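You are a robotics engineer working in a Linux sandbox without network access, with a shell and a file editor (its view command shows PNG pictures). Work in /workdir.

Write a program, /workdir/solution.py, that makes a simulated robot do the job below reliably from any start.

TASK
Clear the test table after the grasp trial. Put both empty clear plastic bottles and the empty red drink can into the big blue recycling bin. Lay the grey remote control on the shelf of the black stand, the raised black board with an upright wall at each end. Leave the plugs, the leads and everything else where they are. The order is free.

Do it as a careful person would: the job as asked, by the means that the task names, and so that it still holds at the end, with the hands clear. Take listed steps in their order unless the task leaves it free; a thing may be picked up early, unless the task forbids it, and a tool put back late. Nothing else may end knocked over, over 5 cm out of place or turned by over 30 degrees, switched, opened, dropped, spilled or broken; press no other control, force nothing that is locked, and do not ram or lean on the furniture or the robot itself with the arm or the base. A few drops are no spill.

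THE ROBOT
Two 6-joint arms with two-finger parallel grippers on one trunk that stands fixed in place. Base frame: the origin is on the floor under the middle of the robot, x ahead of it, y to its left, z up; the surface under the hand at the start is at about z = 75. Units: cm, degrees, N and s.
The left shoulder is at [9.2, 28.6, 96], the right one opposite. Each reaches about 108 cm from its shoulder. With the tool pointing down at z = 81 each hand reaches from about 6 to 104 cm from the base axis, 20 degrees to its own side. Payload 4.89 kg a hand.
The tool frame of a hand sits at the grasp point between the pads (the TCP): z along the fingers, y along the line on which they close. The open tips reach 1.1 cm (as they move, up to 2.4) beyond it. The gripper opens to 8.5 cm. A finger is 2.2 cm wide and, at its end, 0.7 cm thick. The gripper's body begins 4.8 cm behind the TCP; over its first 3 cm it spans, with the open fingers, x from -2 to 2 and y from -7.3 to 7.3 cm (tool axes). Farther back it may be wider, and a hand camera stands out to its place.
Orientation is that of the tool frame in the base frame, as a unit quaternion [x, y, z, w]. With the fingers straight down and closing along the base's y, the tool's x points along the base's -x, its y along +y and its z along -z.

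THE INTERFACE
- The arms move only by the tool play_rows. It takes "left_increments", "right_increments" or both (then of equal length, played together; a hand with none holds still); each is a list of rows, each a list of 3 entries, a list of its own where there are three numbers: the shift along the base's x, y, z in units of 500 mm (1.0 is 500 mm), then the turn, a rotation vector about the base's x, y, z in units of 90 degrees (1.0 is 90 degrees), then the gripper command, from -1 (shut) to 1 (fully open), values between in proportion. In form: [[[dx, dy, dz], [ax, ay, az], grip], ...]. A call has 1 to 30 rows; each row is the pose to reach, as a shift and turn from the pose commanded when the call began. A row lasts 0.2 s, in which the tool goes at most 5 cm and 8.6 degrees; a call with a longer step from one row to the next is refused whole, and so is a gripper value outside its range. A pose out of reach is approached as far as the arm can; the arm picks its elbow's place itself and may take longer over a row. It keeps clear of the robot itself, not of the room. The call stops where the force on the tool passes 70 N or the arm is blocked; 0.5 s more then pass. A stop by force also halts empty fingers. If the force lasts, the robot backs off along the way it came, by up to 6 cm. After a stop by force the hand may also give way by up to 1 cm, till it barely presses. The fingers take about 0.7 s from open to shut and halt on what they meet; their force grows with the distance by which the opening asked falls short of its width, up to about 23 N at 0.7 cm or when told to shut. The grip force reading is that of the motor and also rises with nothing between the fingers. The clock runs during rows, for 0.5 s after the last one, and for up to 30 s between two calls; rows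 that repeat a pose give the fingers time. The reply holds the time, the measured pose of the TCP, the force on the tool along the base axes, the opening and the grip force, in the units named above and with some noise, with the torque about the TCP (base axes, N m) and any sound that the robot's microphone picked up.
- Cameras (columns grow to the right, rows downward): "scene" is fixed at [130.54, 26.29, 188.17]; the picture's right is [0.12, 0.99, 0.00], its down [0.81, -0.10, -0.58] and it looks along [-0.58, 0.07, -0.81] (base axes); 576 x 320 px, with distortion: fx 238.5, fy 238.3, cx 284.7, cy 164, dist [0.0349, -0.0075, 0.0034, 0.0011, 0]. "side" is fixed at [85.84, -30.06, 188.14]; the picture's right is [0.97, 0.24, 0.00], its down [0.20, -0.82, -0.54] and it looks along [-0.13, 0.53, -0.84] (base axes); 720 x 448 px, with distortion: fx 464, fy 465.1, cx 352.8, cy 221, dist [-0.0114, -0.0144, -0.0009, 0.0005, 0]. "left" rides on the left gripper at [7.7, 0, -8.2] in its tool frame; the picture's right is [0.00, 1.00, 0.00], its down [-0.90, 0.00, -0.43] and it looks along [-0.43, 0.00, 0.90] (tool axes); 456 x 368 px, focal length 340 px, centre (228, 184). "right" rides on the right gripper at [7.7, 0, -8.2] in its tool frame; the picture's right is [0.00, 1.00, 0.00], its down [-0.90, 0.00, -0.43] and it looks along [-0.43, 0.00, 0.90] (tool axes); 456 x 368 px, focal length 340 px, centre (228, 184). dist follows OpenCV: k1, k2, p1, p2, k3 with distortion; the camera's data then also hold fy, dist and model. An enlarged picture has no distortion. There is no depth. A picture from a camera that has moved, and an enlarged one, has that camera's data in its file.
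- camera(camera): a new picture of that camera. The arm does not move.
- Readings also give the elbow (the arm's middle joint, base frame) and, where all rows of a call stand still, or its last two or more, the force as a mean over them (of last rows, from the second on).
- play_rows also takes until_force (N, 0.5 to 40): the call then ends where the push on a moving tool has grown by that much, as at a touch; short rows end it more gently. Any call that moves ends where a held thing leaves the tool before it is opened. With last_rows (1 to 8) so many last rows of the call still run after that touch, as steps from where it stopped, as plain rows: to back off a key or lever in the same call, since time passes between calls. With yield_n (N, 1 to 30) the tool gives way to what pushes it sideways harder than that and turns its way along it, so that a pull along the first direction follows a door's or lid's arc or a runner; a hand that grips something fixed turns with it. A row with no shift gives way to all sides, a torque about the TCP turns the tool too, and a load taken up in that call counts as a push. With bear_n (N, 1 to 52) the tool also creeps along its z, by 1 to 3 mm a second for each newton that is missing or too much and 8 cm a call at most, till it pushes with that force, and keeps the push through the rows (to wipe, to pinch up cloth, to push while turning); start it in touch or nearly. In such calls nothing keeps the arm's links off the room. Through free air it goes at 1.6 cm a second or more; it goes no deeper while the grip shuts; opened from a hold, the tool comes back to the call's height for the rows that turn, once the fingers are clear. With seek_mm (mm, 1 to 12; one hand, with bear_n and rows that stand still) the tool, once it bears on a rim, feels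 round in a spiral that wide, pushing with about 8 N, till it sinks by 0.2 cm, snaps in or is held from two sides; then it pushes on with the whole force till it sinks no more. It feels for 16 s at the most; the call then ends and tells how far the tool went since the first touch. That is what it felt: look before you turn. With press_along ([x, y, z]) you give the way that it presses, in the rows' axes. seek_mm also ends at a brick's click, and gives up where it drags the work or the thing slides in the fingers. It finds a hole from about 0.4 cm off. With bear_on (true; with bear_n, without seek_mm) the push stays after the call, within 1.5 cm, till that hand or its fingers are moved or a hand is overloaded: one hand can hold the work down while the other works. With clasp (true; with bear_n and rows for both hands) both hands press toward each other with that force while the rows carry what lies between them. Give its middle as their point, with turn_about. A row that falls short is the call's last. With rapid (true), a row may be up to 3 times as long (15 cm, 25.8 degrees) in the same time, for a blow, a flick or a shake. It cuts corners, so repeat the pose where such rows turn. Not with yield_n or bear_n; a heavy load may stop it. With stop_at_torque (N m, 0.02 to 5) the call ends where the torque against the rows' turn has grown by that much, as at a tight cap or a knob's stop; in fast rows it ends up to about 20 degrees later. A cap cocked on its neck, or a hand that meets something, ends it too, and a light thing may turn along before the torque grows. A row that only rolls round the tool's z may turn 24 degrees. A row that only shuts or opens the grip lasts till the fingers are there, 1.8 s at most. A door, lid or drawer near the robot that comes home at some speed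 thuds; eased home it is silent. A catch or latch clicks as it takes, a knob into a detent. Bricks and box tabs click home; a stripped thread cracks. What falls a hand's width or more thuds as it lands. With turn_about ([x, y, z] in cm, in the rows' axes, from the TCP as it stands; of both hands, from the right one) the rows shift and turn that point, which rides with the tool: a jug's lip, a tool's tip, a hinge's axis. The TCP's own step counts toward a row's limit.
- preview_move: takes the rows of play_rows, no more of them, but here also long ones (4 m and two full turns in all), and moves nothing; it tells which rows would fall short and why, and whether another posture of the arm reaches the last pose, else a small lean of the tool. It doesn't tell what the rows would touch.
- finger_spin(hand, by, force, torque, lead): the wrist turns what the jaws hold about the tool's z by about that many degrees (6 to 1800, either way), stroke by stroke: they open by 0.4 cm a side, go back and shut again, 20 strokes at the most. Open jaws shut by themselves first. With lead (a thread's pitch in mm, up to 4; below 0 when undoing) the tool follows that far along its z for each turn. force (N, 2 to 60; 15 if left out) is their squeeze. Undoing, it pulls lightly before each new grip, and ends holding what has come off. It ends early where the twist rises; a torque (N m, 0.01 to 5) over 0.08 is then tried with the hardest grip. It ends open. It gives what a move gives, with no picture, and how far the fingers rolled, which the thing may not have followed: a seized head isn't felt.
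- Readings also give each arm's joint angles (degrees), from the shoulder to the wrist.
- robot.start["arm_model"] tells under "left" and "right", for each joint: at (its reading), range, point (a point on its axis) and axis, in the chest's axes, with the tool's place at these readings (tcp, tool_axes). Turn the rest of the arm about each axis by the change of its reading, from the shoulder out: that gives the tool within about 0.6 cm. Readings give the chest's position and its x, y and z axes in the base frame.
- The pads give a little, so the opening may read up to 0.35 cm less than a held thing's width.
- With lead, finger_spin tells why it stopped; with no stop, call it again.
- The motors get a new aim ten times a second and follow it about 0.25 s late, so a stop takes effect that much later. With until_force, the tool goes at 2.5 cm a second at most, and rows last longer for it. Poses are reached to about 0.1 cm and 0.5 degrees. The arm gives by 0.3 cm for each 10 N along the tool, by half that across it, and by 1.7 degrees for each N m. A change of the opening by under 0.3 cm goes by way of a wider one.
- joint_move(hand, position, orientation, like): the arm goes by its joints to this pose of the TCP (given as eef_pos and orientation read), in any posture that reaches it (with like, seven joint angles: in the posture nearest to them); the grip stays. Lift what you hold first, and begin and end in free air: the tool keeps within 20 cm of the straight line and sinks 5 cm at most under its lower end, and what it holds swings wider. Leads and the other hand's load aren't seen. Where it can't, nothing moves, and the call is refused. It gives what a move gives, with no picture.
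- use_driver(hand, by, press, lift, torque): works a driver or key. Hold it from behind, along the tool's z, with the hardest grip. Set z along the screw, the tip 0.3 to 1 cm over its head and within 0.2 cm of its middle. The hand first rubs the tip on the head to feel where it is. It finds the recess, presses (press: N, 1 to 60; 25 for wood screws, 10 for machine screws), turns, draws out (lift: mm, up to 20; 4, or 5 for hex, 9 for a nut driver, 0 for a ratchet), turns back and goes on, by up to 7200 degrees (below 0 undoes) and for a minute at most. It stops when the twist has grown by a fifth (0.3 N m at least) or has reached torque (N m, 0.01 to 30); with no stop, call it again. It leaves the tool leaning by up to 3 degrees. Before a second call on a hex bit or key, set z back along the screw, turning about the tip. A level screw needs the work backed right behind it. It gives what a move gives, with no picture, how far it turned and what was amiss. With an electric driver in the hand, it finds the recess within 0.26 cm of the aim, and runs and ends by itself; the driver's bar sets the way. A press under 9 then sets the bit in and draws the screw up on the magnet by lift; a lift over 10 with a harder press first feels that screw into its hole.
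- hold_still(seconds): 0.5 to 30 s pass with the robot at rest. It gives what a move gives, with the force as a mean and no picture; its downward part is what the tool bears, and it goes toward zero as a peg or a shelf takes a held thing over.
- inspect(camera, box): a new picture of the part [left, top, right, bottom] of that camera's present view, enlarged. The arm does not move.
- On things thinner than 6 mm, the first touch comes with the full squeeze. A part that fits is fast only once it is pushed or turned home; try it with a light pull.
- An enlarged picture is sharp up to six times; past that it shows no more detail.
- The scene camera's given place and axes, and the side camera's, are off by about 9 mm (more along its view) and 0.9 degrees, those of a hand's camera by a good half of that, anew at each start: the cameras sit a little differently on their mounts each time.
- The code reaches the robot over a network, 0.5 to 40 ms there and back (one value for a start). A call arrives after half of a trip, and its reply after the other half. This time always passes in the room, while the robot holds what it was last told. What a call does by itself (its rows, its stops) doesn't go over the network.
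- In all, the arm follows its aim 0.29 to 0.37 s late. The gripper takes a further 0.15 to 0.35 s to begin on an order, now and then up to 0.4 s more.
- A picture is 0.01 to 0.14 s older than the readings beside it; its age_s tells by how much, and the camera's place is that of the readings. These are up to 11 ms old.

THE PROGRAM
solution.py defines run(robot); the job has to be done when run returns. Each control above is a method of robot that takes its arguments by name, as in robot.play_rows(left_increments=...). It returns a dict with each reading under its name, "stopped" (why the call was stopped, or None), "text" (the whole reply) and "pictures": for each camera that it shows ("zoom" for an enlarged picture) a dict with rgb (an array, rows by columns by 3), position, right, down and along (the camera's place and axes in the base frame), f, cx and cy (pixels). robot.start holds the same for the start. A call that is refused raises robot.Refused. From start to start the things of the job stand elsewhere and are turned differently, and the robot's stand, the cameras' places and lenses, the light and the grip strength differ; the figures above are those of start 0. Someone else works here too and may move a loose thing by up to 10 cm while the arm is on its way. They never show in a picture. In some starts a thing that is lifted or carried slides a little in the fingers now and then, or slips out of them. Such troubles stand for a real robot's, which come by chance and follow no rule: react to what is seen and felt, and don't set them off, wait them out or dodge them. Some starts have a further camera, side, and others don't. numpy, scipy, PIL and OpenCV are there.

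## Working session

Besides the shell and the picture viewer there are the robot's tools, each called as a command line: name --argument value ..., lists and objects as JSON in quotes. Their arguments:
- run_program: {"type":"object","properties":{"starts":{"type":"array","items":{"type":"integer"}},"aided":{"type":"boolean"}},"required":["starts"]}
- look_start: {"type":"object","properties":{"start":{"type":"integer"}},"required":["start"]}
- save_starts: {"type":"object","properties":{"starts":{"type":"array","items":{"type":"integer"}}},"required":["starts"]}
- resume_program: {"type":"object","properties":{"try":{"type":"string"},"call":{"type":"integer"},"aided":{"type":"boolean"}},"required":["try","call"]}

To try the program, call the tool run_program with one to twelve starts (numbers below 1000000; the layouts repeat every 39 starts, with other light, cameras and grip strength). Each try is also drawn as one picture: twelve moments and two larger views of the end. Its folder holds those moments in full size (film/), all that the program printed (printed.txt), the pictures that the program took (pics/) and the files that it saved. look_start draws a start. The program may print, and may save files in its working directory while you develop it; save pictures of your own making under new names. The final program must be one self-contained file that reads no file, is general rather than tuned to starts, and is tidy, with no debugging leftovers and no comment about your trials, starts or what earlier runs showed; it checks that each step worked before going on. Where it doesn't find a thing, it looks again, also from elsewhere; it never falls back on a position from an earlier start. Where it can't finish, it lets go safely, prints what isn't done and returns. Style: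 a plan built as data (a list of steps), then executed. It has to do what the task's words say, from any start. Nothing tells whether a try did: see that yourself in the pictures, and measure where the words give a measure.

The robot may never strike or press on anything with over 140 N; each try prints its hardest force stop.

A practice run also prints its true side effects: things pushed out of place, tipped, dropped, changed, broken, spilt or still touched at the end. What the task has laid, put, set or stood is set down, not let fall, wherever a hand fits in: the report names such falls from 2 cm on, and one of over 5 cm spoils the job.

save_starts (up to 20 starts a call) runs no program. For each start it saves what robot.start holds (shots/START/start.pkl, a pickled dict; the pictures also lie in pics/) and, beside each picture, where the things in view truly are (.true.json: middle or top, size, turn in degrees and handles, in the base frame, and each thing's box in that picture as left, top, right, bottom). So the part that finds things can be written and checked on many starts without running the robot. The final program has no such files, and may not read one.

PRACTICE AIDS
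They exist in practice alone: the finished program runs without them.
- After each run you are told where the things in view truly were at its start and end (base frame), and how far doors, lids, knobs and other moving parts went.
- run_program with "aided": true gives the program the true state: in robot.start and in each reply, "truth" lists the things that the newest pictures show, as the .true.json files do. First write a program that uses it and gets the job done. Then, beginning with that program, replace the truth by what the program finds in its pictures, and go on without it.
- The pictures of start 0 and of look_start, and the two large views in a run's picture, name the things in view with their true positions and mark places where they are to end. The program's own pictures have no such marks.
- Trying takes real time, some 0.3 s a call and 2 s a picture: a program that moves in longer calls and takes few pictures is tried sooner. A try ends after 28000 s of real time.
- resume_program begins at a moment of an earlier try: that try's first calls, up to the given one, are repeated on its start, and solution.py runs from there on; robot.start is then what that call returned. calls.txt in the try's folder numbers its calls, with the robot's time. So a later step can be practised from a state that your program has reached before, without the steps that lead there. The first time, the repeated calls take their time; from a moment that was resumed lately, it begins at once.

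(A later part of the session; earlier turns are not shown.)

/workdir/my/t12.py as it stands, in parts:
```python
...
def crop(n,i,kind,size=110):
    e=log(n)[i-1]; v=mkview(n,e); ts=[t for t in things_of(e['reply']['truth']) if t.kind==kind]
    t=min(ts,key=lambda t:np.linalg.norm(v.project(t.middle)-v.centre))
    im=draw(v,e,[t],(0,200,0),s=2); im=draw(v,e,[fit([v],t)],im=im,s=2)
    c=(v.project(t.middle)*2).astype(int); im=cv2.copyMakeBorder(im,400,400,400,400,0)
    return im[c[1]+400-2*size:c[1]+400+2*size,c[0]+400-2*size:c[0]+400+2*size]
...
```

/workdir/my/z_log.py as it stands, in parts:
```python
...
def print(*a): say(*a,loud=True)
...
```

```bash
cd /workdir && python3 -c "
from PIL import Image, ImageDraw
import glob
fs=sorted(glob.glob('runs/065_start*/film.png'))
print(len(fs))
for k in range(2):
    m=Image.new('RGB',(640*3,400*2))
    for i,f in enumerate(fs[6*k:6*k+6]):
        c=Image.open(f).convert('RGB').crop((0,600,640,1000))
        ImageDraw.Draw(c).text((5,385),f.split('/')[1],fill=(255,255,0))
        m.paste(c,(640*(i%3),400*(i//3)))
    m.save(f'my/end065_{k}.png')
"
md5sum solution.py runs/065_start118/solution.py runs/063_start106/solution.py
echo slips; cat runs/06[35]_start*/printed.txt | grep -c slipped; grep -l slipped runs/06[35]_start*/printed.txt | wc -l
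echo moved; cat runs/06[35]_start*/printed.txt | grep -cE 'moved|not where'
cat runs/06[35]_start*/printed.txt | sort | uniq -c; grep -il thud runs/06[35]_start*/calls.txt; head -5 runs/065_start122/calls.txt
```

```text
12
e5142769e582ca393698334980c6d356  solution.py
e5142769e582ca393698334980c6d356  runs/065_start118/solution.py
e5142769e582ca393698334980c6d356  runs/063_start106/solution.py
slips
12
6
moved
8
     24 All is done.
      2 the bottle is not where it was seen; trying again
      6 the bottle slipped out of the fingers; trying again
      4 the can seems to have been moved; trying again
      2 the can slipped out of the fingers; trying again
      2 the remote seems to have been moved; trying again
      4 the remote slipped out of the fingers; trying again
1 2.9 s play_rows
2 5.9 s play_rows
3 8.2 s play_rows
4 8.2 s camera
5 10.5 s play_rows
```

View /workdir/my/end065_0.png

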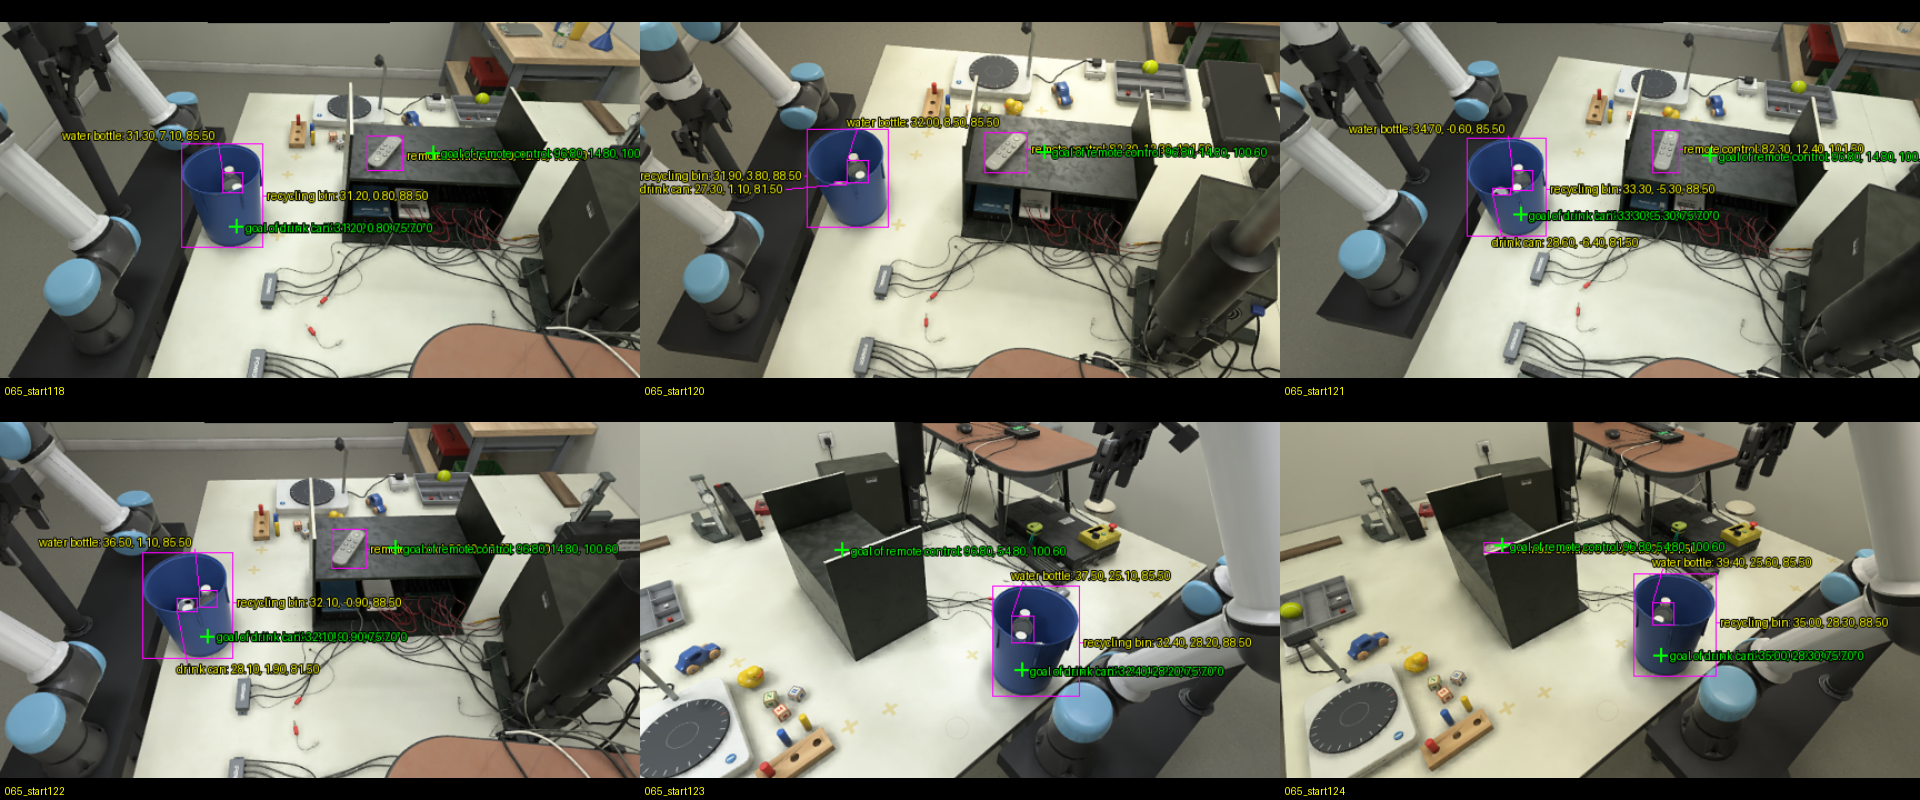

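View /workdir/my/end065_1.png

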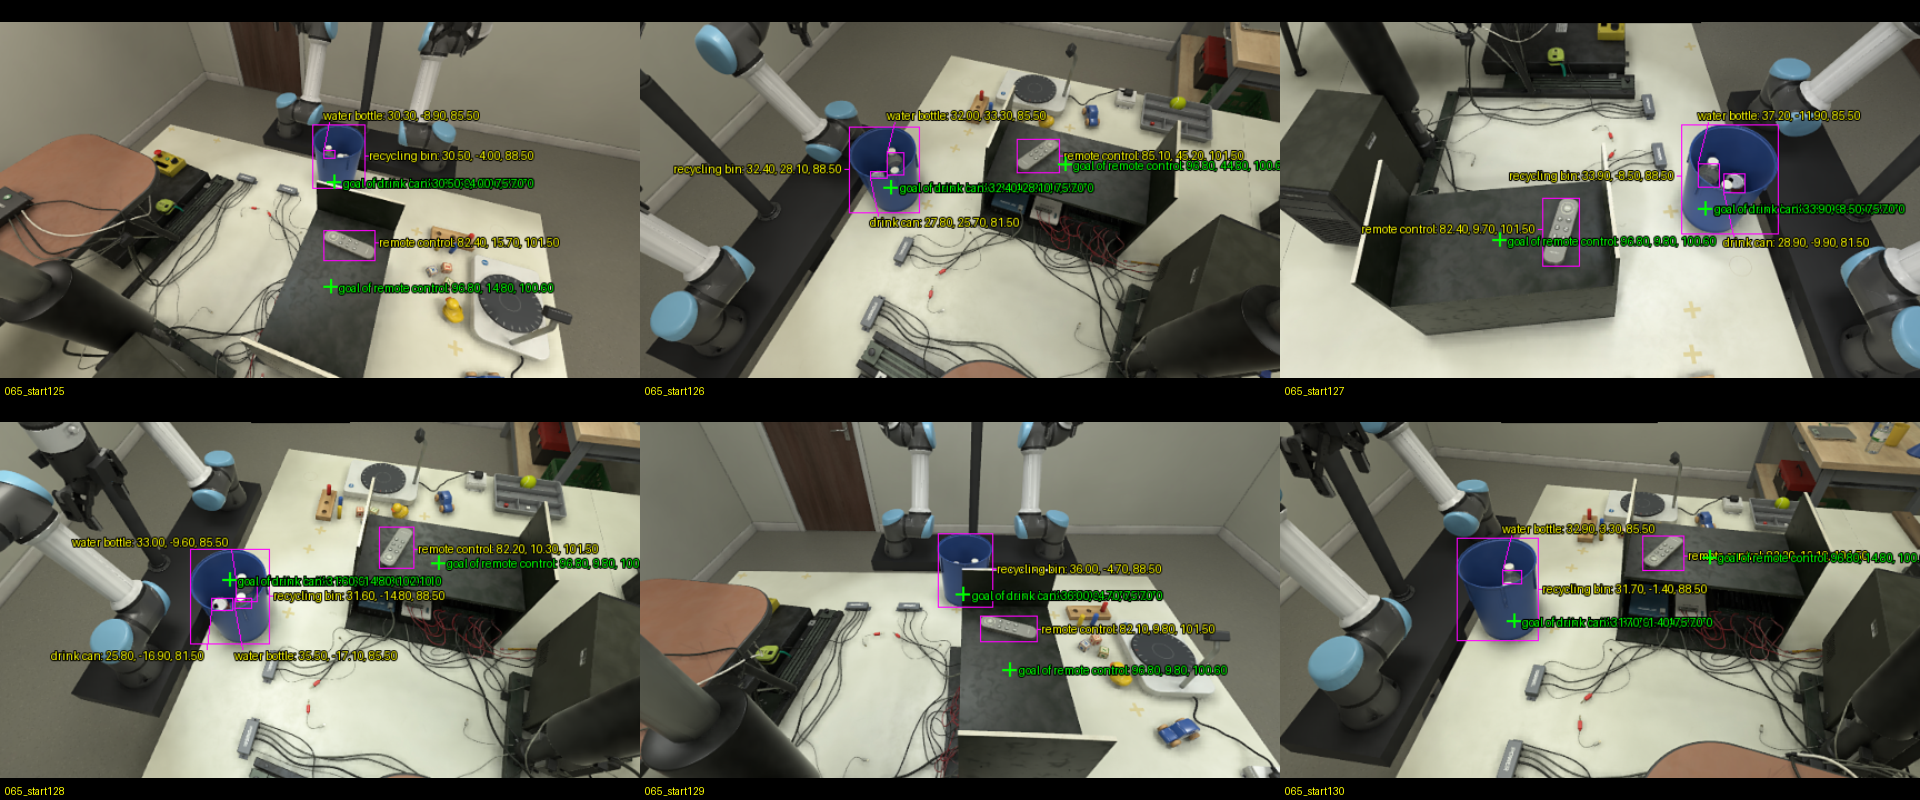

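run_program --starts '[131,132,133,134,135,136,137]'

```text
start 131: the program ran to its end; ended at 618 s after 331 calls; force stops 0; side effects: none; picture: runs/066_start131/film.png
truly, at the start (base frame, cm): water bottle middle [69.4, -34.9, 78.1], turned -121.0 degrees; recycling bin middle [31.1, -4.3, 88.5], turned 88.0 degrees; water bottle middle [83.1, -19.7, 78.1], turned -21.0 degrees; drink can middle [28.4, 25.6, 81.1], turned -6.0 degrees; remote control middle [100.7, -28.5, 75.9], turned -66.0 degrees; black stand shelf top [96.8, 14.8, 100.6], turned -90.0 degrees
truly, at the end (base frame, cm): water bottle middle [32.4, 1.8, 85.5], turned -176.0 degrees; recycling bin middle [31.1, -4.3, 88.5], turned 88.0 degrees; water bottle middle [34.6, -8.0, 85.5], turned 0.0 degrees; drink can middle [25.4, -6.0, 81.5], turned 60.0 degrees; remote control middle [82.3, 12.8, 101.5], turned 60.0 degrees; black stand shelf top [96.8, 14.8, 100.6], turned -90.0 degrees
truly, parts that move: rail carriage slides from 0 (shut) to 90 (open) mm: 0 at the start, 0 to 0 on the way, 0 at the end; remote page four button slides from 0 (shut) to 1 (open) mm: -0 at the start, -0 to -0 on the way, -0 at the end; remote page two button slides from 0 (shut) to 1 (open) mm: -0 at the start, -0 to -0 on the way, -0 at the end; remote page three button slides from 0 (shut) to 1 (open) mm: -0 at the start, -0 to -0 on the way, -0 at the end; remote power button slides from 0 (shut) to 1 (open) mm: -0 at the start, -0 to -0 on the way, -0 at the end; remote page one button slides from 0 (shut) to 1 (open) mm: -0 at the start, -0 to -0 on the way, -0 at the end; remote dimmer button slides from 0 (shut) to 1 (open) mm: -0 at the start, -0 to -0 on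 the way, -0 at the end; remote brighter button slides from 0 (shut) to 1 (open) mm: -0 at the start, -0 to -0 on the way, -0 at the end
the can slipped out of the fingers; trying again
All is done.

start 132: the program ran to its end; ended at 676 s after 349 calls; force stops 0; side effects: none; picture: runs/066_start132/film.png
truly, at the start (base frame, cm): water bottle middle [69.4, -34.9, 78.1], turned -121.0 degrees; recycling bin middle [35.2, -25.0, 88.5], turned 166.0 degrees; water bottle middle [83.1, -19.7, 78.1], turned -21.0 degrees; drink can middle [51.5, 22.0, 81.1], turned -102.0 degrees; remote control middle [103.8, -31.5, 75.9], turned -68.0 degrees; black stand shelf top [96.8, 14.8, 100.6], turned -90.0 degrees
truly, at the end (base frame, cm): water bottle middle [37.7, -29.2, 85.5], turned -28.0 degrees; recycling bin middle [35.3, -24.8, 88.5], turned 169.0 degrees; water bottle middle [37.8, -20.5, 85.5], turned 42.0 degrees; drink can middle [29.9, -25.5, 81.5], turned 97.0 degrees; remote control middle [82.8, 15.2, 101.5], turned 84.0 degrees; black stand shelf top [96.8, 14.8, 100.6], turned -90.0 degrees
truly, parts that move: rail carriage slides from 0 (shut) to 90 (open) mm: 0 at the start, 0 to 0 on the way, 0 at the end; remote power button slides from 0 (shut) to 1 (open) mm: -0 at the start, -0 to -0 on the way, -0 at the end; remote page four button slides from 0 (shut) to 1 (open) mm: -0 at the start, -0 to -0 on the way, -0 at the end; remote page two button slides from 0 (shut) to 1 (open) mm: -0 at the start, -0 to -0 on the way, -0 at the end; remote page three button slides from 0 (shut) to 1 (open) mm: -0 at the start, -0 to -0 on the way, -0 at the end; remote page one button slides from 0 (shut) to 1 (open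) mm: -0 at the start, -0 to -0 on the way, -0 at the end; remote dimmer button slides from 0 (shut) to 1 (open) mm: -0 at the start, -0 to -0 on the way, -0 at the end; remote brighter button slides from 0 (shut) to 1 (open) mm: -0 at the start, -0 to -0 on the way, -0 at the end
All is done.

start 133: the program ran to its end; ended at 632 s after 312 calls; force stops 0; side effects: none; picture: runs/066_start133/film.png
truly, at the start (base frame, cm): water bottle middle [69.4, 5.1, 78.1], turned -121.0 degrees; recycling bin middle [31.4, 30.3, 88.5], turned 86.0 degrees; water bottle middle [83.1, 20.3, 78.1], turned -21.0 degrees; drink can middle [34.8, 59.5, 81.1], turned -146.0 degrees; remote control middle [104.8, 12.4, 75.9], turned 107.0 degrees; black stand shelf top [96.8, 54.8, 100.6], turned -90.0 degrees
truly, at the end (base frame, cm): water bottle middle [36.1, 27.3, 85.5], turned 75.0 degrees; recycling bin middle [31.4, 30.1, 88.5], turned 79.0 degrees; water bottle middle [31.5, 35.4, 85.5], turned 119.0 degrees; drink can middle [26.9, 27.5, 81.5], turned -12.0 degrees; remote control middle [87.4, 54.7, 101.5], turned 132.0 degrees; black stand shelf top [96.8, 54.8, 100.6], turned -90.0 degrees
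truly, parts that move: rail carriage slides from 0 (shut) to 90 (open) mm: 0 at the start, 0 to 0 on the way, 0 at the end; arm supply main switch turns from 0 (shut) to 90 (open) degrees: 0 at the start, 0 to 0 on the way, 0 at the end; arm supply start button slides from 0 (shut) to 2 (open) mm: -0 at the start, -0 to -0 on the way, -0 at the end; red stop knob slides from 0 (shut) to 6 (open) mm: 0 at the start, 0 to 0 on the way, 0 at the end; remote page one button slides from 0 (shut) to 1 (open) mm: -0 at the start, -0 to -0 on the way, -0 at the end; remote brighter button slides from 0 (shut) to 1 (open) mm: -0 at the start, -0 to -0 on the way, -0 at the end; remote page three button slides from 0 (shut) to 1 (open) mm: -0 at the start, -0 to -0 on the way, -0 at the end; remote power button slides from 0 (shut) to 1 (open) mm: -0 at the start, -0 to -0 on the way, -0 at the end
All is done.

start 134: the program ran to its end; ended at 433 s after 212 calls; force stops 0; side effects: none; picture: runs/066_start134/film.png
truly, at the start (base frame, cm): water bottle middle [69.4, 5.1, 78.1], turned -121.0 degrees; recycling bin middle [36.1, 59.1, 88.5], turned 66.0 degrees; water bottle middle [83.1, 20.3, 78.1], turned -21.0 degrees; drink can middle [40.9, 80.6, 81.1], turned 176.0 degrees; remote control middle [104.7, 9.1, 75.9], turned -122.0 degrees; black stand shelf top [96.8, 54.8, 100.6], turned -90.0 degrees
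truly, at the end (base frame, cm): water bottle middle [30.8, 59.4, 85.5], turned -165.0 degrees; recycling bin middle [36.1, 59.1, 88.5], turned 66.0 degrees; water bottle middle [39.5, 62.9, 85.5], turned 105.0 degrees; drink can middle [38.5, 54.5, 81.5], turned 146.0 degrees; remote control middle [86.7, 54.5, 101.5], turned 132.0 degrees; black stand shelf top [96.8, 54.8, 100.6], turned -90.0 degrees
truly, parts that move: turntable run button slides from 0 (shut) to 2 (open) mm: -0 at the start, -0 to -0 on the way, -0 at the end; remote power button slides from 0 (shut) to 1 (open) mm: -0 at the start, -0 to -0 on the way, -0 at the end; remote dimmer button slides from 0 (shut) to 1 (open) mm: -0 at the start, -0 to -0 on the way, -0 at the end; remote page two button slides from 0 (shut) to 1 (open) mm: -0 at the start, -0 to -0 on the way, -0 at the end; remote brighter button slides from 0 (shut) to 1 (open) mm: -0 at the start, -0 to -0 on the way, -0 at the end; remote page four button slides from 0 (shut) to 1 (open) mm: -0 at the start, -0 to -0 on the way, -0 at the end; remote page one button slides from 0 (shut) to 1 (open) mm: -0 at the start, -0 to -0 on the way, -0 at the end; remote page three button slides from 0 (shut) to 1 (open) mm: -0 at the start, -0 to -0 on the way, -0 at the end
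All is done.

start 135: the program ran to its end; ended at 473 s after 233 calls; force stops 0; side effects: none; picture: runs/066_start135/film.png
truly, at the start (base frame, cm): water bottle middle [69.4, -34.9, 78.1], turned -121.0 degrees; recycling bin middle [34.8, -3.2, 88.5], turned 1.0 degrees; water bottle middle [83.1, -19.7, 78.1], turned -21.0 degrees; drink can middle [35.1, 14.8, 81.1], turned -116.0 degrees; remote control middle [92.4, -36.6, 75.9], turned -8.0 degrees; black stand shelf top [96.8, 14.8, 100.6], turned -90.0 degrees
truly, at the end (base frame, cm): water bottle middle [36.0, 2.0, 85.5], turned -114.0 degrees; recycling bin middle [34.8, -3.2, 88.5], turned 1.0 degrees; water bottle middle [38.2, -6.7, 85.5], turned 0.0 degrees; drink can middle [29.4, -4.7, 81.5], turned 120.0 degrees; remote control middle [81.9, 12.5, 101.5], turned 60.0 degrees; black stand shelf top [96.8, 14.8, 100.6], turned -90.0 degrees
truly, parts that move: remote page three button slides from 0 (shut) to 1 (open) mm: -0 at the start, -0 to -0 on the way, -0 at the end; remote page one button slides from 0 (shut) to 1 (open) mm: -0 at the start, -0 to -0 on the way, -0 at the end; remote brighter button slides from 0 (shut) to 1 (open) mm: -0 at the start, -0 to -0 on the way, -0 at the end; remote page two button slides from 0 (shut) to 1 (open) mm: -0 at the start, -0 to -0 on the way, -0 at the end; remote dimmer button slides from 0 (shut) to 1 (open) mm: -0 at the start, -0 to -0 on the way, -0 at the end; remote power button slides from 0 (shut) to 1 (open) mm: -0 at the start, -0 to -0 on the way, -0 at the end; remote page four button slides from 0 (shut) to 1 (open) mm: -0 at the start, -0 to -0 on the way, -0 at the end; rail carriage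 slides from 0 (shut) to 90 (open) mm: 0 at the start, 0 to 0 on the way, 0 at the end
All is done.

start 136: the program ran to its end; ended at 559 s after 291 calls; force stops 0; side effects: none; picture: runs/066_start136/film.png
truly, at the start (base frame, cm): water bottle middle [69.4, -34.9, 78.1], turned -121.0 degrees; recycling bin middle [31.0, 0.6, 88.5], turned 84.0 degrees; water bottle middle [83.1, -19.7, 78.1], turned -21.0 degrees; drink can middle [26.9, 28.1, 81.1], turned 2.0 degrees; remote control middle [99.6, -28.8, 75.9], turned -82.0 degrees; black stand shelf top [96.8, 14.8, 100.6], turned -90.0 degrees
truly, at the end (base frame, cm): water bottle middle [30.8, 6.1, 85.5], turned -151.0 degrees; recycling bin middle [31.0, 0.6, 88.5], turned 84.0 degrees; water bottle middle [35.5, -1.8, 85.5], turned 15.0 degrees; drink can middle [26.6, -2.0, 81.5], turned 156.0 degrees; remote control middle [82.0, 14.6, 101.5], turned -96.0 degrees; black stand shelf top [96.8, 14.8, 100.6], turned -90.0 degrees
truly, parts that move: rail carriage slides from 0 (shut) to 90 (open) mm: 0 at the start, 0 to 0 on the way, 0 at the end; remote power button slides from 0 (shut) to 1 (open) mm: -0 at the start, -0 to -0 on the way, -0 at the end; remote page four button slides from 0 (shut) to 1 (open) mm: -0 at the start, -0 to -0 on the way, -0 at the end; remote page two button slides from 0 (shut) to 1 (open) mm: -0 at the start, -0 to -0 on the way, -0 at the end; remote page three button slides from 0 (shut) to 1 (open) mm: -0 at the start, -0 to -0 on the way, -0 at the end; remote dimmer button slides from 0 (shut) to 1 (open) mm: -0 at the start, -0 to -0 on the way, -0 at the end; remote page one button slides from 0 (shut) to 1 (open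) mm: -0 at the start, -0 to -0 on the way, -0 at the end; remote brighter button slides from 0 (shut) to 1 (open) mm: -0 at the start, -0 to -0 on the way, -0 at the end
All is done.

start 137: the program ran to its end; ended at 460 s after 234 calls; force stops 0; side effects: none; picture: runs/066_start137/film.png
truly, at the start (base frame, cm): water bottle middle [69.4, -34.9, 78.1], turned -121.0 degrees; recycling bin middle [32.7, -3.5, 88.5], turned -100.0 degrees; water bottle middle [83.1, -19.7, 78.1], turned -21.0 degrees; drink can middle [26.2, 19.7, 81.1], turned -37.0 degrees; remote control middle [102.2, -28.6, 75.9], turned 7.0 degrees; black stand shelf top [96.8, 14.8, 100.6], turned -90.0 degrees
truly, at the end (base frame, cm): water bottle middle [34.0, 1.2, 85.5], turned -126.0 degrees; recycling bin middle [32.7, -3.5, 88.5], turned -100.0 degrees; water bottle middle [36.5, -7.4, 85.5], turned -1.0 degrees; drink can middle [28.0, -4.7, 81.5], turned 143.0 degrees; remote control middle [82.2, 12.3, 101.5], turned 60.0 degrees; black stand shelf top [96.8, 14.8, 100.6], turned -90.0 degrees
truly, parts that move: rail carriage slides from 0 (shut) to 90 (open) mm: 0 at the start, 0 to 0 on the way, 0 at the end; remote page three button slides from 0 (shut) to 1 (open) mm: -0 at the start, -0 to -0 on the way, -0 at the end; remote page four button slides from 0 (shut) to 1 (open) mm: -0 at the start, -0 to -0 on the way, -0 at the end; remote page one button slides from 0 (shut) to 1 (open) mm: -0 at the start, -0 to -0 on the way, -0 at the end; remote power button slides from 0 (shut) to 1 (open) mm: -0 at the start, -0 to -0 on the way, -0 at the end; remote page two button slides from 0 (shut) to 1 (open) mm: -0 at the start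, -0 to -0 on the way, -0 at the end; remote brighter button slides from 0 (shut) to 1 (open) mm: -0 at the start, -0 to -0 on the way, -0 at the end; remote dimmer button slides from 0 (shut) to 1 (open) mm: -0 at the start, -0 to -0 on the way, -0 at the end
All is done.
```

run_program --starts '[138,139,140,141,142,143,144]'

```text
start 138: the program ran to its end; ended at 600 s after 316 calls; force stops 0; side effects: none; picture: runs/067_start138/film.png
truly, at the start (base frame, cm): water bottle middle [69.4, -64.9, 78.1], turned -121.0 degrees; recycling bin middle [32.0, -48.9, 88.5], turned -92.0 degrees; water bottle middle [83.1, -49.7, 78.1], turned -21.0 degrees; drink can middle [47.8, 6.0, 81.1], turned -39.0 degrees; remote control middle [98.3, -60.9, 75.9], turned 81.0 degrees; black stand shelf top [96.8, -15.2, 100.6], turned -90.0 degrees
truly, at the end (base frame, cm): water bottle middle [26.4, -48.8, 85.5], turned -106.0 degrees; recycling bin middle [32.0, -48.7, 88.5], turned -94.0 degrees; water bottle middle [34.4, -53.2, 85.5], turned 133.0 degrees; drink can middle [34.4, -44.8, 81.5], turned -32.0 degrees; remote control middle [82.2, -15.2, 101.5], turned -108.0 degrees; black stand shelf top [96.8, -15.2, 100.6], turned -90.0 degrees
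truly, parts that move: turntable run button slides from 0 (shut) to 2 (open) mm: -0 at the start, -0 to -0 on the way, -0 at the end; rail carriage slides from 0 (shut) to 90 (open) mm: 0 at the start, 0 to 0 on the way, 0 at the end; remote power button slides from 0 (shut) to 1 (open) mm: -0 at the start, -0 to -0 on the way, -0 at the end; remote brighter button slides from 0 (shut) to 1 (open) mm: -0 at the start, -0 to -0 on the way, -0 at the end; remote page one button slides from 0 (shut) to 1 (open) mm: -0 at the start, -0 to -0 on the way, -0 at the end; remote page three button slides from 0 (shut) to 1 (open) mm: -0 at the start, -0 to -0 on the way, -0 at the end; remote dimmer button slides from 0 (shut) to 1 (open) mm: -0 at the start, -0 to -0 on the way, -0 at the end; remote page two button slides from 0 (shut) to 1 (open) mm: -0 at the start, -0 to -0 on the way, -0 at the end
the can slipped out of the fingers; trying again
the can slipped out of the fingers; trying again
All is done.

start 139: the program ran to its end; ended at 465 s after 241 calls; force stops 0; side effects: none; picture: runs/067_start139/film.png
truly, at the start (base frame, cm): water bottle middle [69.4, -39.9, 78.1], turned -121.0 degrees; recycling bin middle [32.9, -1.8, 88.5], turned -99.0 degrees; water bottle middle [83.1, -24.7, 78.1], turned -21.0 degrees; drink can middle [35.6, 25.4, 81.1], turned 34.0 degrees; remote control middle [102.2, -31.3, 75.9], turned 39.0 degrees; black stand shelf top [96.8, 9.8, 100.6], turned -90.0 degrees
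truly, at the end (base frame, cm): water bottle middle [34.5, 3.7, 85.5], turned -93.0 degrees; recycling bin middle [32.9, -1.8, 88.5], turned -99.0 degrees; water bottle middle [37.0, -5.6, 85.5], turned 0.0 degrees; drink can middle [28.0, -3.6, 81.5], turned -150.0 degrees; remote control middle [82.3, 9.7, 101.5], turned 72.0 degrees; black stand shelf top [96.8, 9.8, 100.6], turned -90.0 degrees
truly, parts that move: turntable run button slides from 0 (shut) to 2 (open) mm: -0 at the start, -0 to -0 on the way, -0 at the end; remote page three button slides from 0 (shut) to 1 (open) mm: -0 at the start, -0 to -0 on the way, -0 at the end; remote page one button slides from 0 (shut) to 1 (open) mm: -0 at the start, -0 to -0 on the way, -0 at the end; remote page four button slides from 0 (shut) to 1 (open) mm: -0 at the start, -0 to -0 on the way, -0 at the end; remote power button slides from 0 (shut) to 1 (open) mm: -0 at the start, -0 to -0 on the way, -0 at the end; remote page two button slides from 0 (shut) to 1 (open) mm: -0 at the start, -0 to -0 on the way, -0 at the end; remote brighter button slides from 0 (shut) to 1 (open) mm: -0 at the start, -0 to -0 on the way, -0 at the end; remote dimmer button slides from 0 (shut) to 1 (open) mm: -0 at the start, -0 to -0 on the way, -0 at the end
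the can seems to have been moved; trying again
All is done.

start 140: the program ran to its end; ended at 529 s after 267 calls; force stops 0; side effects: none; picture: runs/067_start140/film.png
truly, at the start (base frame, cm): water bottle middle [69.4, -34.9, 78.1], turned -121.0 degrees; recycling bin middle [34.4, -3.1, 88.5], turned -99.0 degrees; water bottle middle [83.1, -19.7, 78.1], turned -21.0 degrees; drink can middle [61.0, 35.0, 81.1], turned -47.0 degrees; remote control middle [102.0, -26.9, 75.9], turned -50.0 degrees; black stand shelf top [96.8, 14.8, 100.6], turned -90.0 degrees
truly, at the end (base frame, cm): water bottle middle [35.8, 1.7, 85.5], turned -90.0 degrees; recycling bin middle [34.4, -3.1, 88.5], turned -99.0 degrees; water bottle middle [38.2, -6.9, 85.5], turned 0.0 degrees; drink can middle [30.0, -4.5, 81.5], turned 149.0 degrees; remote control middle [82.7, 12.7, 101.5], turned 60.0 degrees; black stand shelf top [96.8, 14.8, 100.6], turned -90.0 degrees
truly, parts that move: turntable run button slides from 0 (shut) to 2 (open) mm: -0 at the start, -0 to -0 on the way, -0 at the end; turntable platter turns from 0 (shut) to 360 (open) degrees: 0 at the start, 0 to 0 on the way, 0 at the end; rail carriage slides from 0 (shut) to 90 (open) mm: 0 at the start, 0 to 0 on the way, 0 at the end; remote power button slides from 0 (shut) to 1 (open) mm: -0 at the start, -0 to -0 on the way, -0 at the end; remote page four button slides from 0 (shut) to 1 (open) mm: -0 at the start, -0 to -0 on the way, -0 at the end; remote page three button slides from 0 (shut) to 1 (open) mm: -0 at the start, -0 to -0 on the way, -0 at the end; remote page two button slides from 0 (shut) to 1 (open) mm: -0 at the start, -0 to -0 on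 the way, -0 at the end; remote page one button slides from 0 (shut) to 1 (open) mm: -0 at the start, -0 to -0 on the way, -0 at the end
the remote seems to have been moved; trying again
All is done.

start 141: the program ran to its end; ended at 480 s after 224 calls; force stops 0; side effects: none; picture: runs/067_start141/film.png
truly, at the start (base frame, cm): water bottle middle [69.4, -34.9, 78.1], turned -121.0 degrees; recycling bin middle [32.4, 2.7, 88.5], turned 100.0 degrees; water bottle middle [83.1, -19.7, 78.1], turned -21.0 degrees; drink can middle [56.8, 33.3, 81.1], turned 146.0 degrees; remote control middle [102.9, -29.1, 75.9], turned 108.0 degrees; black stand shelf top [96.8, 14.8, 100.6], turned -90.0 degrees
truly, at the end (base frame, cm): water bottle middle [32.5, 7.6, 85.5], turned -166.0 degrees; recycling bin middle [32.4, 2.7, 88.5], turned 100.0 degrees; water bottle middle [36.9, 0.1, 85.5], turned 15.0 degrees; drink can middle [28.1, 0.3, 81.5], turned -15.0 degrees; remote control middle [82.0, 12.3, 101.5], turned -120.0 degrees; black stand shelf top [96.8, 14.8, 100.6], turned -90.0 degrees
truly, parts that move: turntable run button slides from 0 (shut) to 2 (open) mm: -0 at the start, -0 to -0 on the way, -0 at the end; remote power button slides from 0 (shut) to 1 (open) mm: -0 at the start, -0 to -0 on the way, -0 at the end; remote brighter button slides from 0 (shut) to 1 (open) mm: -0 at the start, -0 to -0 on the way, -0 at the end; remote page one button slides from 0 (shut) to 1 (open) mm: -0 at the start, -0 to -0 on the way, -0 at the end; remote dimmer button slides from 0 (shut) to 1 (open) mm: -0 at the start, -0 to -0 on the way, -0 at the end; remote page two button slides from 0 (shut) to 1 (open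) mm: -0 at the start, -0 to -0 on the way, -0 at the end; remote page three button slides from 0 (shut) to 1 (open) mm: -0 at the start, -0 to -0 on the way, -0 at the end; remote page four button slides from 0 (shut) to 1 (open) mm: -0 at the start, -0 to -0 on the way, -0 at the end
All is done.

start 142: the program ran to its end; ended at 509 s after 248 calls; force stops 0; side effects: none; picture: runs/067_start142/film.png
truly, at the start (base frame, cm): water bottle middle [69.4, -34.9, 78.1], turned -121.0 degrees; recycling bin middle [32.5, 1.2, 88.5], turned 1.0 degrees; water bottle middle [83.1, -19.7, 78.1], turned -21.0 degrees; drink can middle [55.1, 36.2, 81.1], turned -174.0 degrees; remote control middle [100.4, -31.3, 75.9], turned 100.0 degrees; black stand shelf top [96.8, 14.8, 100.6], turned -90.0 degrees
truly, at the end (base frame, cm): water bottle middle [33.0, 6.0, 85.5], turned -99.0 degrees; recycling bin middle [32.5, 1.2, 88.5], turned 1.0 degrees; water bottle middle [37.2, -1.4, 85.5], turned 75.0 degrees; drink can middle [28.1, -1.6, 81.5], turned 19.0 degrees; remote control middle [82.1, 11.9, 101.5], turned -120.0 degrees; black stand shelf top [96.8, 14.8, 100.6], turned -90.0 degrees
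truly, parts that move: turntable run button slides from 0 (shut) to 2 (open) mm: -0 at the start, -0 to -0 on the way, -0 at the end; rail carriage slides from 0 (shut) to 90 (open) mm: 0 at the start, 0 to 0 on the way, 0 at the end; remote power button slides from 0 (shut) to 1 (open) mm: -0 at the start, -0 to -0 on the way, -0 at the end; remote brighter button slides from 0 (shut) to 1 (open) mm: -0 at the start, -0 to -0 on the way, -0 at the end; remote page one button slides from 0 (shut) to 1 (open) mm: -0 at the start, -0 to -0 on the way, -0 at the end; remote dimmer button slides from 0 (shut) to 1 (open) mm: -0 at the start, -0 to -0 on the way, -0 at the end; remote page two button slides from 0 (shut) to 1 (open) mm: -0 at the start, -0 to -0 on the way, -0 at the end; remote page three button slides from 0 (shut) to 1 (open) mm: -0 at the start, -0 to -0 on the way, -0 at the end
the bottle slipped out of the fingers; trying again
All is done.

start 143: the program ran to its end; ended at 491 s after 249 calls; force stops 0; side effects: none; picture: runs/067_start143/film.png
truly, at the start (base frame, cm): water bottle middle [69.4, -34.9, 78.1], turned -121.0 degrees; recycling bin middle [35.4, -4.4, 88.5], turned -179.0 degrees; water bottle middle [83.1, -19.7, 78.1], turned -21.0 degrees; drink can middle [62.4, 14.1, 81.1], turned 179.0 degrees; remote control middle [98.6, -29.7, 75.9], turned -89.0 degrees; black stand shelf top [96.8, 14.8, 100.6], turned -90.0 degrees
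truly, at the end (base frame, cm): water bottle middle [36.6, 0.8, 85.5], turned -114.0 degrees; recycling bin middle [35.4, -4.4, 88.5], turned -179.0 degrees; water bottle middle [38.7, -8.0, 85.5], turned 0.0 degrees; drink can middle [30.7, -5.8, 81.5], turned 29.0 degrees; remote control middle [82.4, 15.0, 101.5], turned -95.0 degrees; black stand shelf top [96.8, 14.8, 100.6], turned -90.0 degrees
truly, parts that move: rail carriage slides from 0 (shut) to 90 (open) mm: 0 at the start, 0 to 0 on the way, 0 at the end; remote page four button slides from 0 (shut) to 1 (open) mm: -0 at the start, -0 to -0 on the way, -0 at the end; remote page two button slides from 0 (shut) to 1 (open) mm: -0 at the start, -0 to -0 on the way, -0 at the end; remote dimmer button slides from 0 (shut) to 1 (open) mm: -0 at the start, -0 to -0 on the way, -0 at the end; remote page three button slides from 0 (shut) to 1 (open) mm: -0 at the start, -0 to -0 on the way, -0 at the end; remote page one button slides from 0 (shut) to 1 (open) mm: -0 at the start, -0 to -0 on the way, -0 at the end; remote brighter button slides from 0 (shut) to 1 (open) mm: -0 at the start, -0 to -0 on the way, -0 at the end; remote power button slides from 0 (shut) to 1 (open) mm: -0 at the start, -0 to -0 on the way, -0 at the end
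All is done.

start 144: the program ran to its end; ended at 518 s after 271 calls; force stops 0; side effects: none; picture: runs/067_start144/film.png
truly, at the start (base frame, cm): water bottle middle [69.4, -74.9, 78.1], turned -121.0 degrees; recycling bin middle [32.1, -57.5, 88.5], turned 153.0 degrees; water bottle middle [83.1, -59.7, 78.1], turned -21.0 degrees; drink can middle [48.3, -0.8, 81.1], turned 0.0 degrees; remote control middle [97.8, -71.6, 75.9], turned 91.0 degrees; black stand shelf top [96.8, -25.2, 100.6], turned -90.0 degrees
truly, at the end (base frame, cm): water bottle middle [26.7, -55.9, 85.5], turned -4.0 degrees; recycling bin middle [32.1, -57.5, 88.5], turned 153.0 degrees; water bottle middle [33.4, -62.6, 85.5], turned -106.0 degrees; drink can middle [35.3, -54.1, 81.5], turned 14.0 degrees; remote control middle [105.0, -25.1, 101.5], turned -144.0 degrees; black stand shelf top [96.8, -25.2, 100.6], turned -90.0 degrees
truly, parts that move: turntable run button slides from 0 (shut) to 2 (open) mm: -0 at the start, -0 to -0 on the way, -0 at the end; rail carriage slides from 0 (shut) to 90 (open) mm: 0 at the start, 0 to 0 on the way, 0 at the end; remote brighter button slides from 0 (shut) to 1 (open) mm: -0 at the start, -0 to -0 on the way, -0 at the end; remote power button slides from 0 (shut) to 1 (open) mm: -0 at the start, -0 to -0 on the way, -0 at the end; remote page one button slides from 0 (shut) to 1 (open) mm: -0 at the start, -0 to -0 on the way, -0 at the end; remote dimmer button slides from 0 (shut) to 1 (open) mm: -0 at the start, -0 to -0 on the way, -0 at the end; remote page three button slides from 0 (shut) to 1 (open) mm: -0 at the start, -0 to -0 on the way, -0 at the end; remote page two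 button slides from 0 (shut) to 1 (open) mm: -0 at the start, -0 to -0 on the way, -0 at the end
All is done.
```

```bash
cd /workdir && python3 -c "
from PIL import Image, ImageDraw
import glob
fs=sorted(glob.glob('runs/06[67]_start*/film.png'))
print(len(fs))
m=Image.new('RGB',(640*3,400*5))
for i,f in enumerate(fs):
    c=Image.open(f).convert('RGB').crop((0,600,640,1000))
    ImageDraw.Draw(c).text((5,385),f.split('/')[1],fill=(255,255,0))
    m.paste(c,(640*(i%3),400*(i//3)))
m.save('my/end066_067.png')
"
md5sum solution.py runs/06[3567]_start*/solution.py | cut -c1-32 | sort | uniq -c
echo slips; cat runs/06[3567]_start*/printed.txt | grep -c slipped; grep -l slipped runs/06[3567]_start*/printed.txt | wc -l
echo moved; cat runs/06[3567]_start*/printed.txt | grep -cE 'moved|not where'
cat runs/06[3567]_start*/printed.txt | sort | uniq -c
```

```text
14
     39 e5142769e582ca393698334980c6d356
slips
16
9
moved
10
     38 All is done.
      2 the bottle is not where it was seen; trying again
      7 the bottle slipped out of the fingers; trying again
      5 the can seems to have been moved; trying again
      5 the can slipped out of the fingers; trying again
      3 the remote seems to have been moved; trying again
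      4 the remote slipped out of the fingers; trying again
```

View /workdir/my/end066_067.png

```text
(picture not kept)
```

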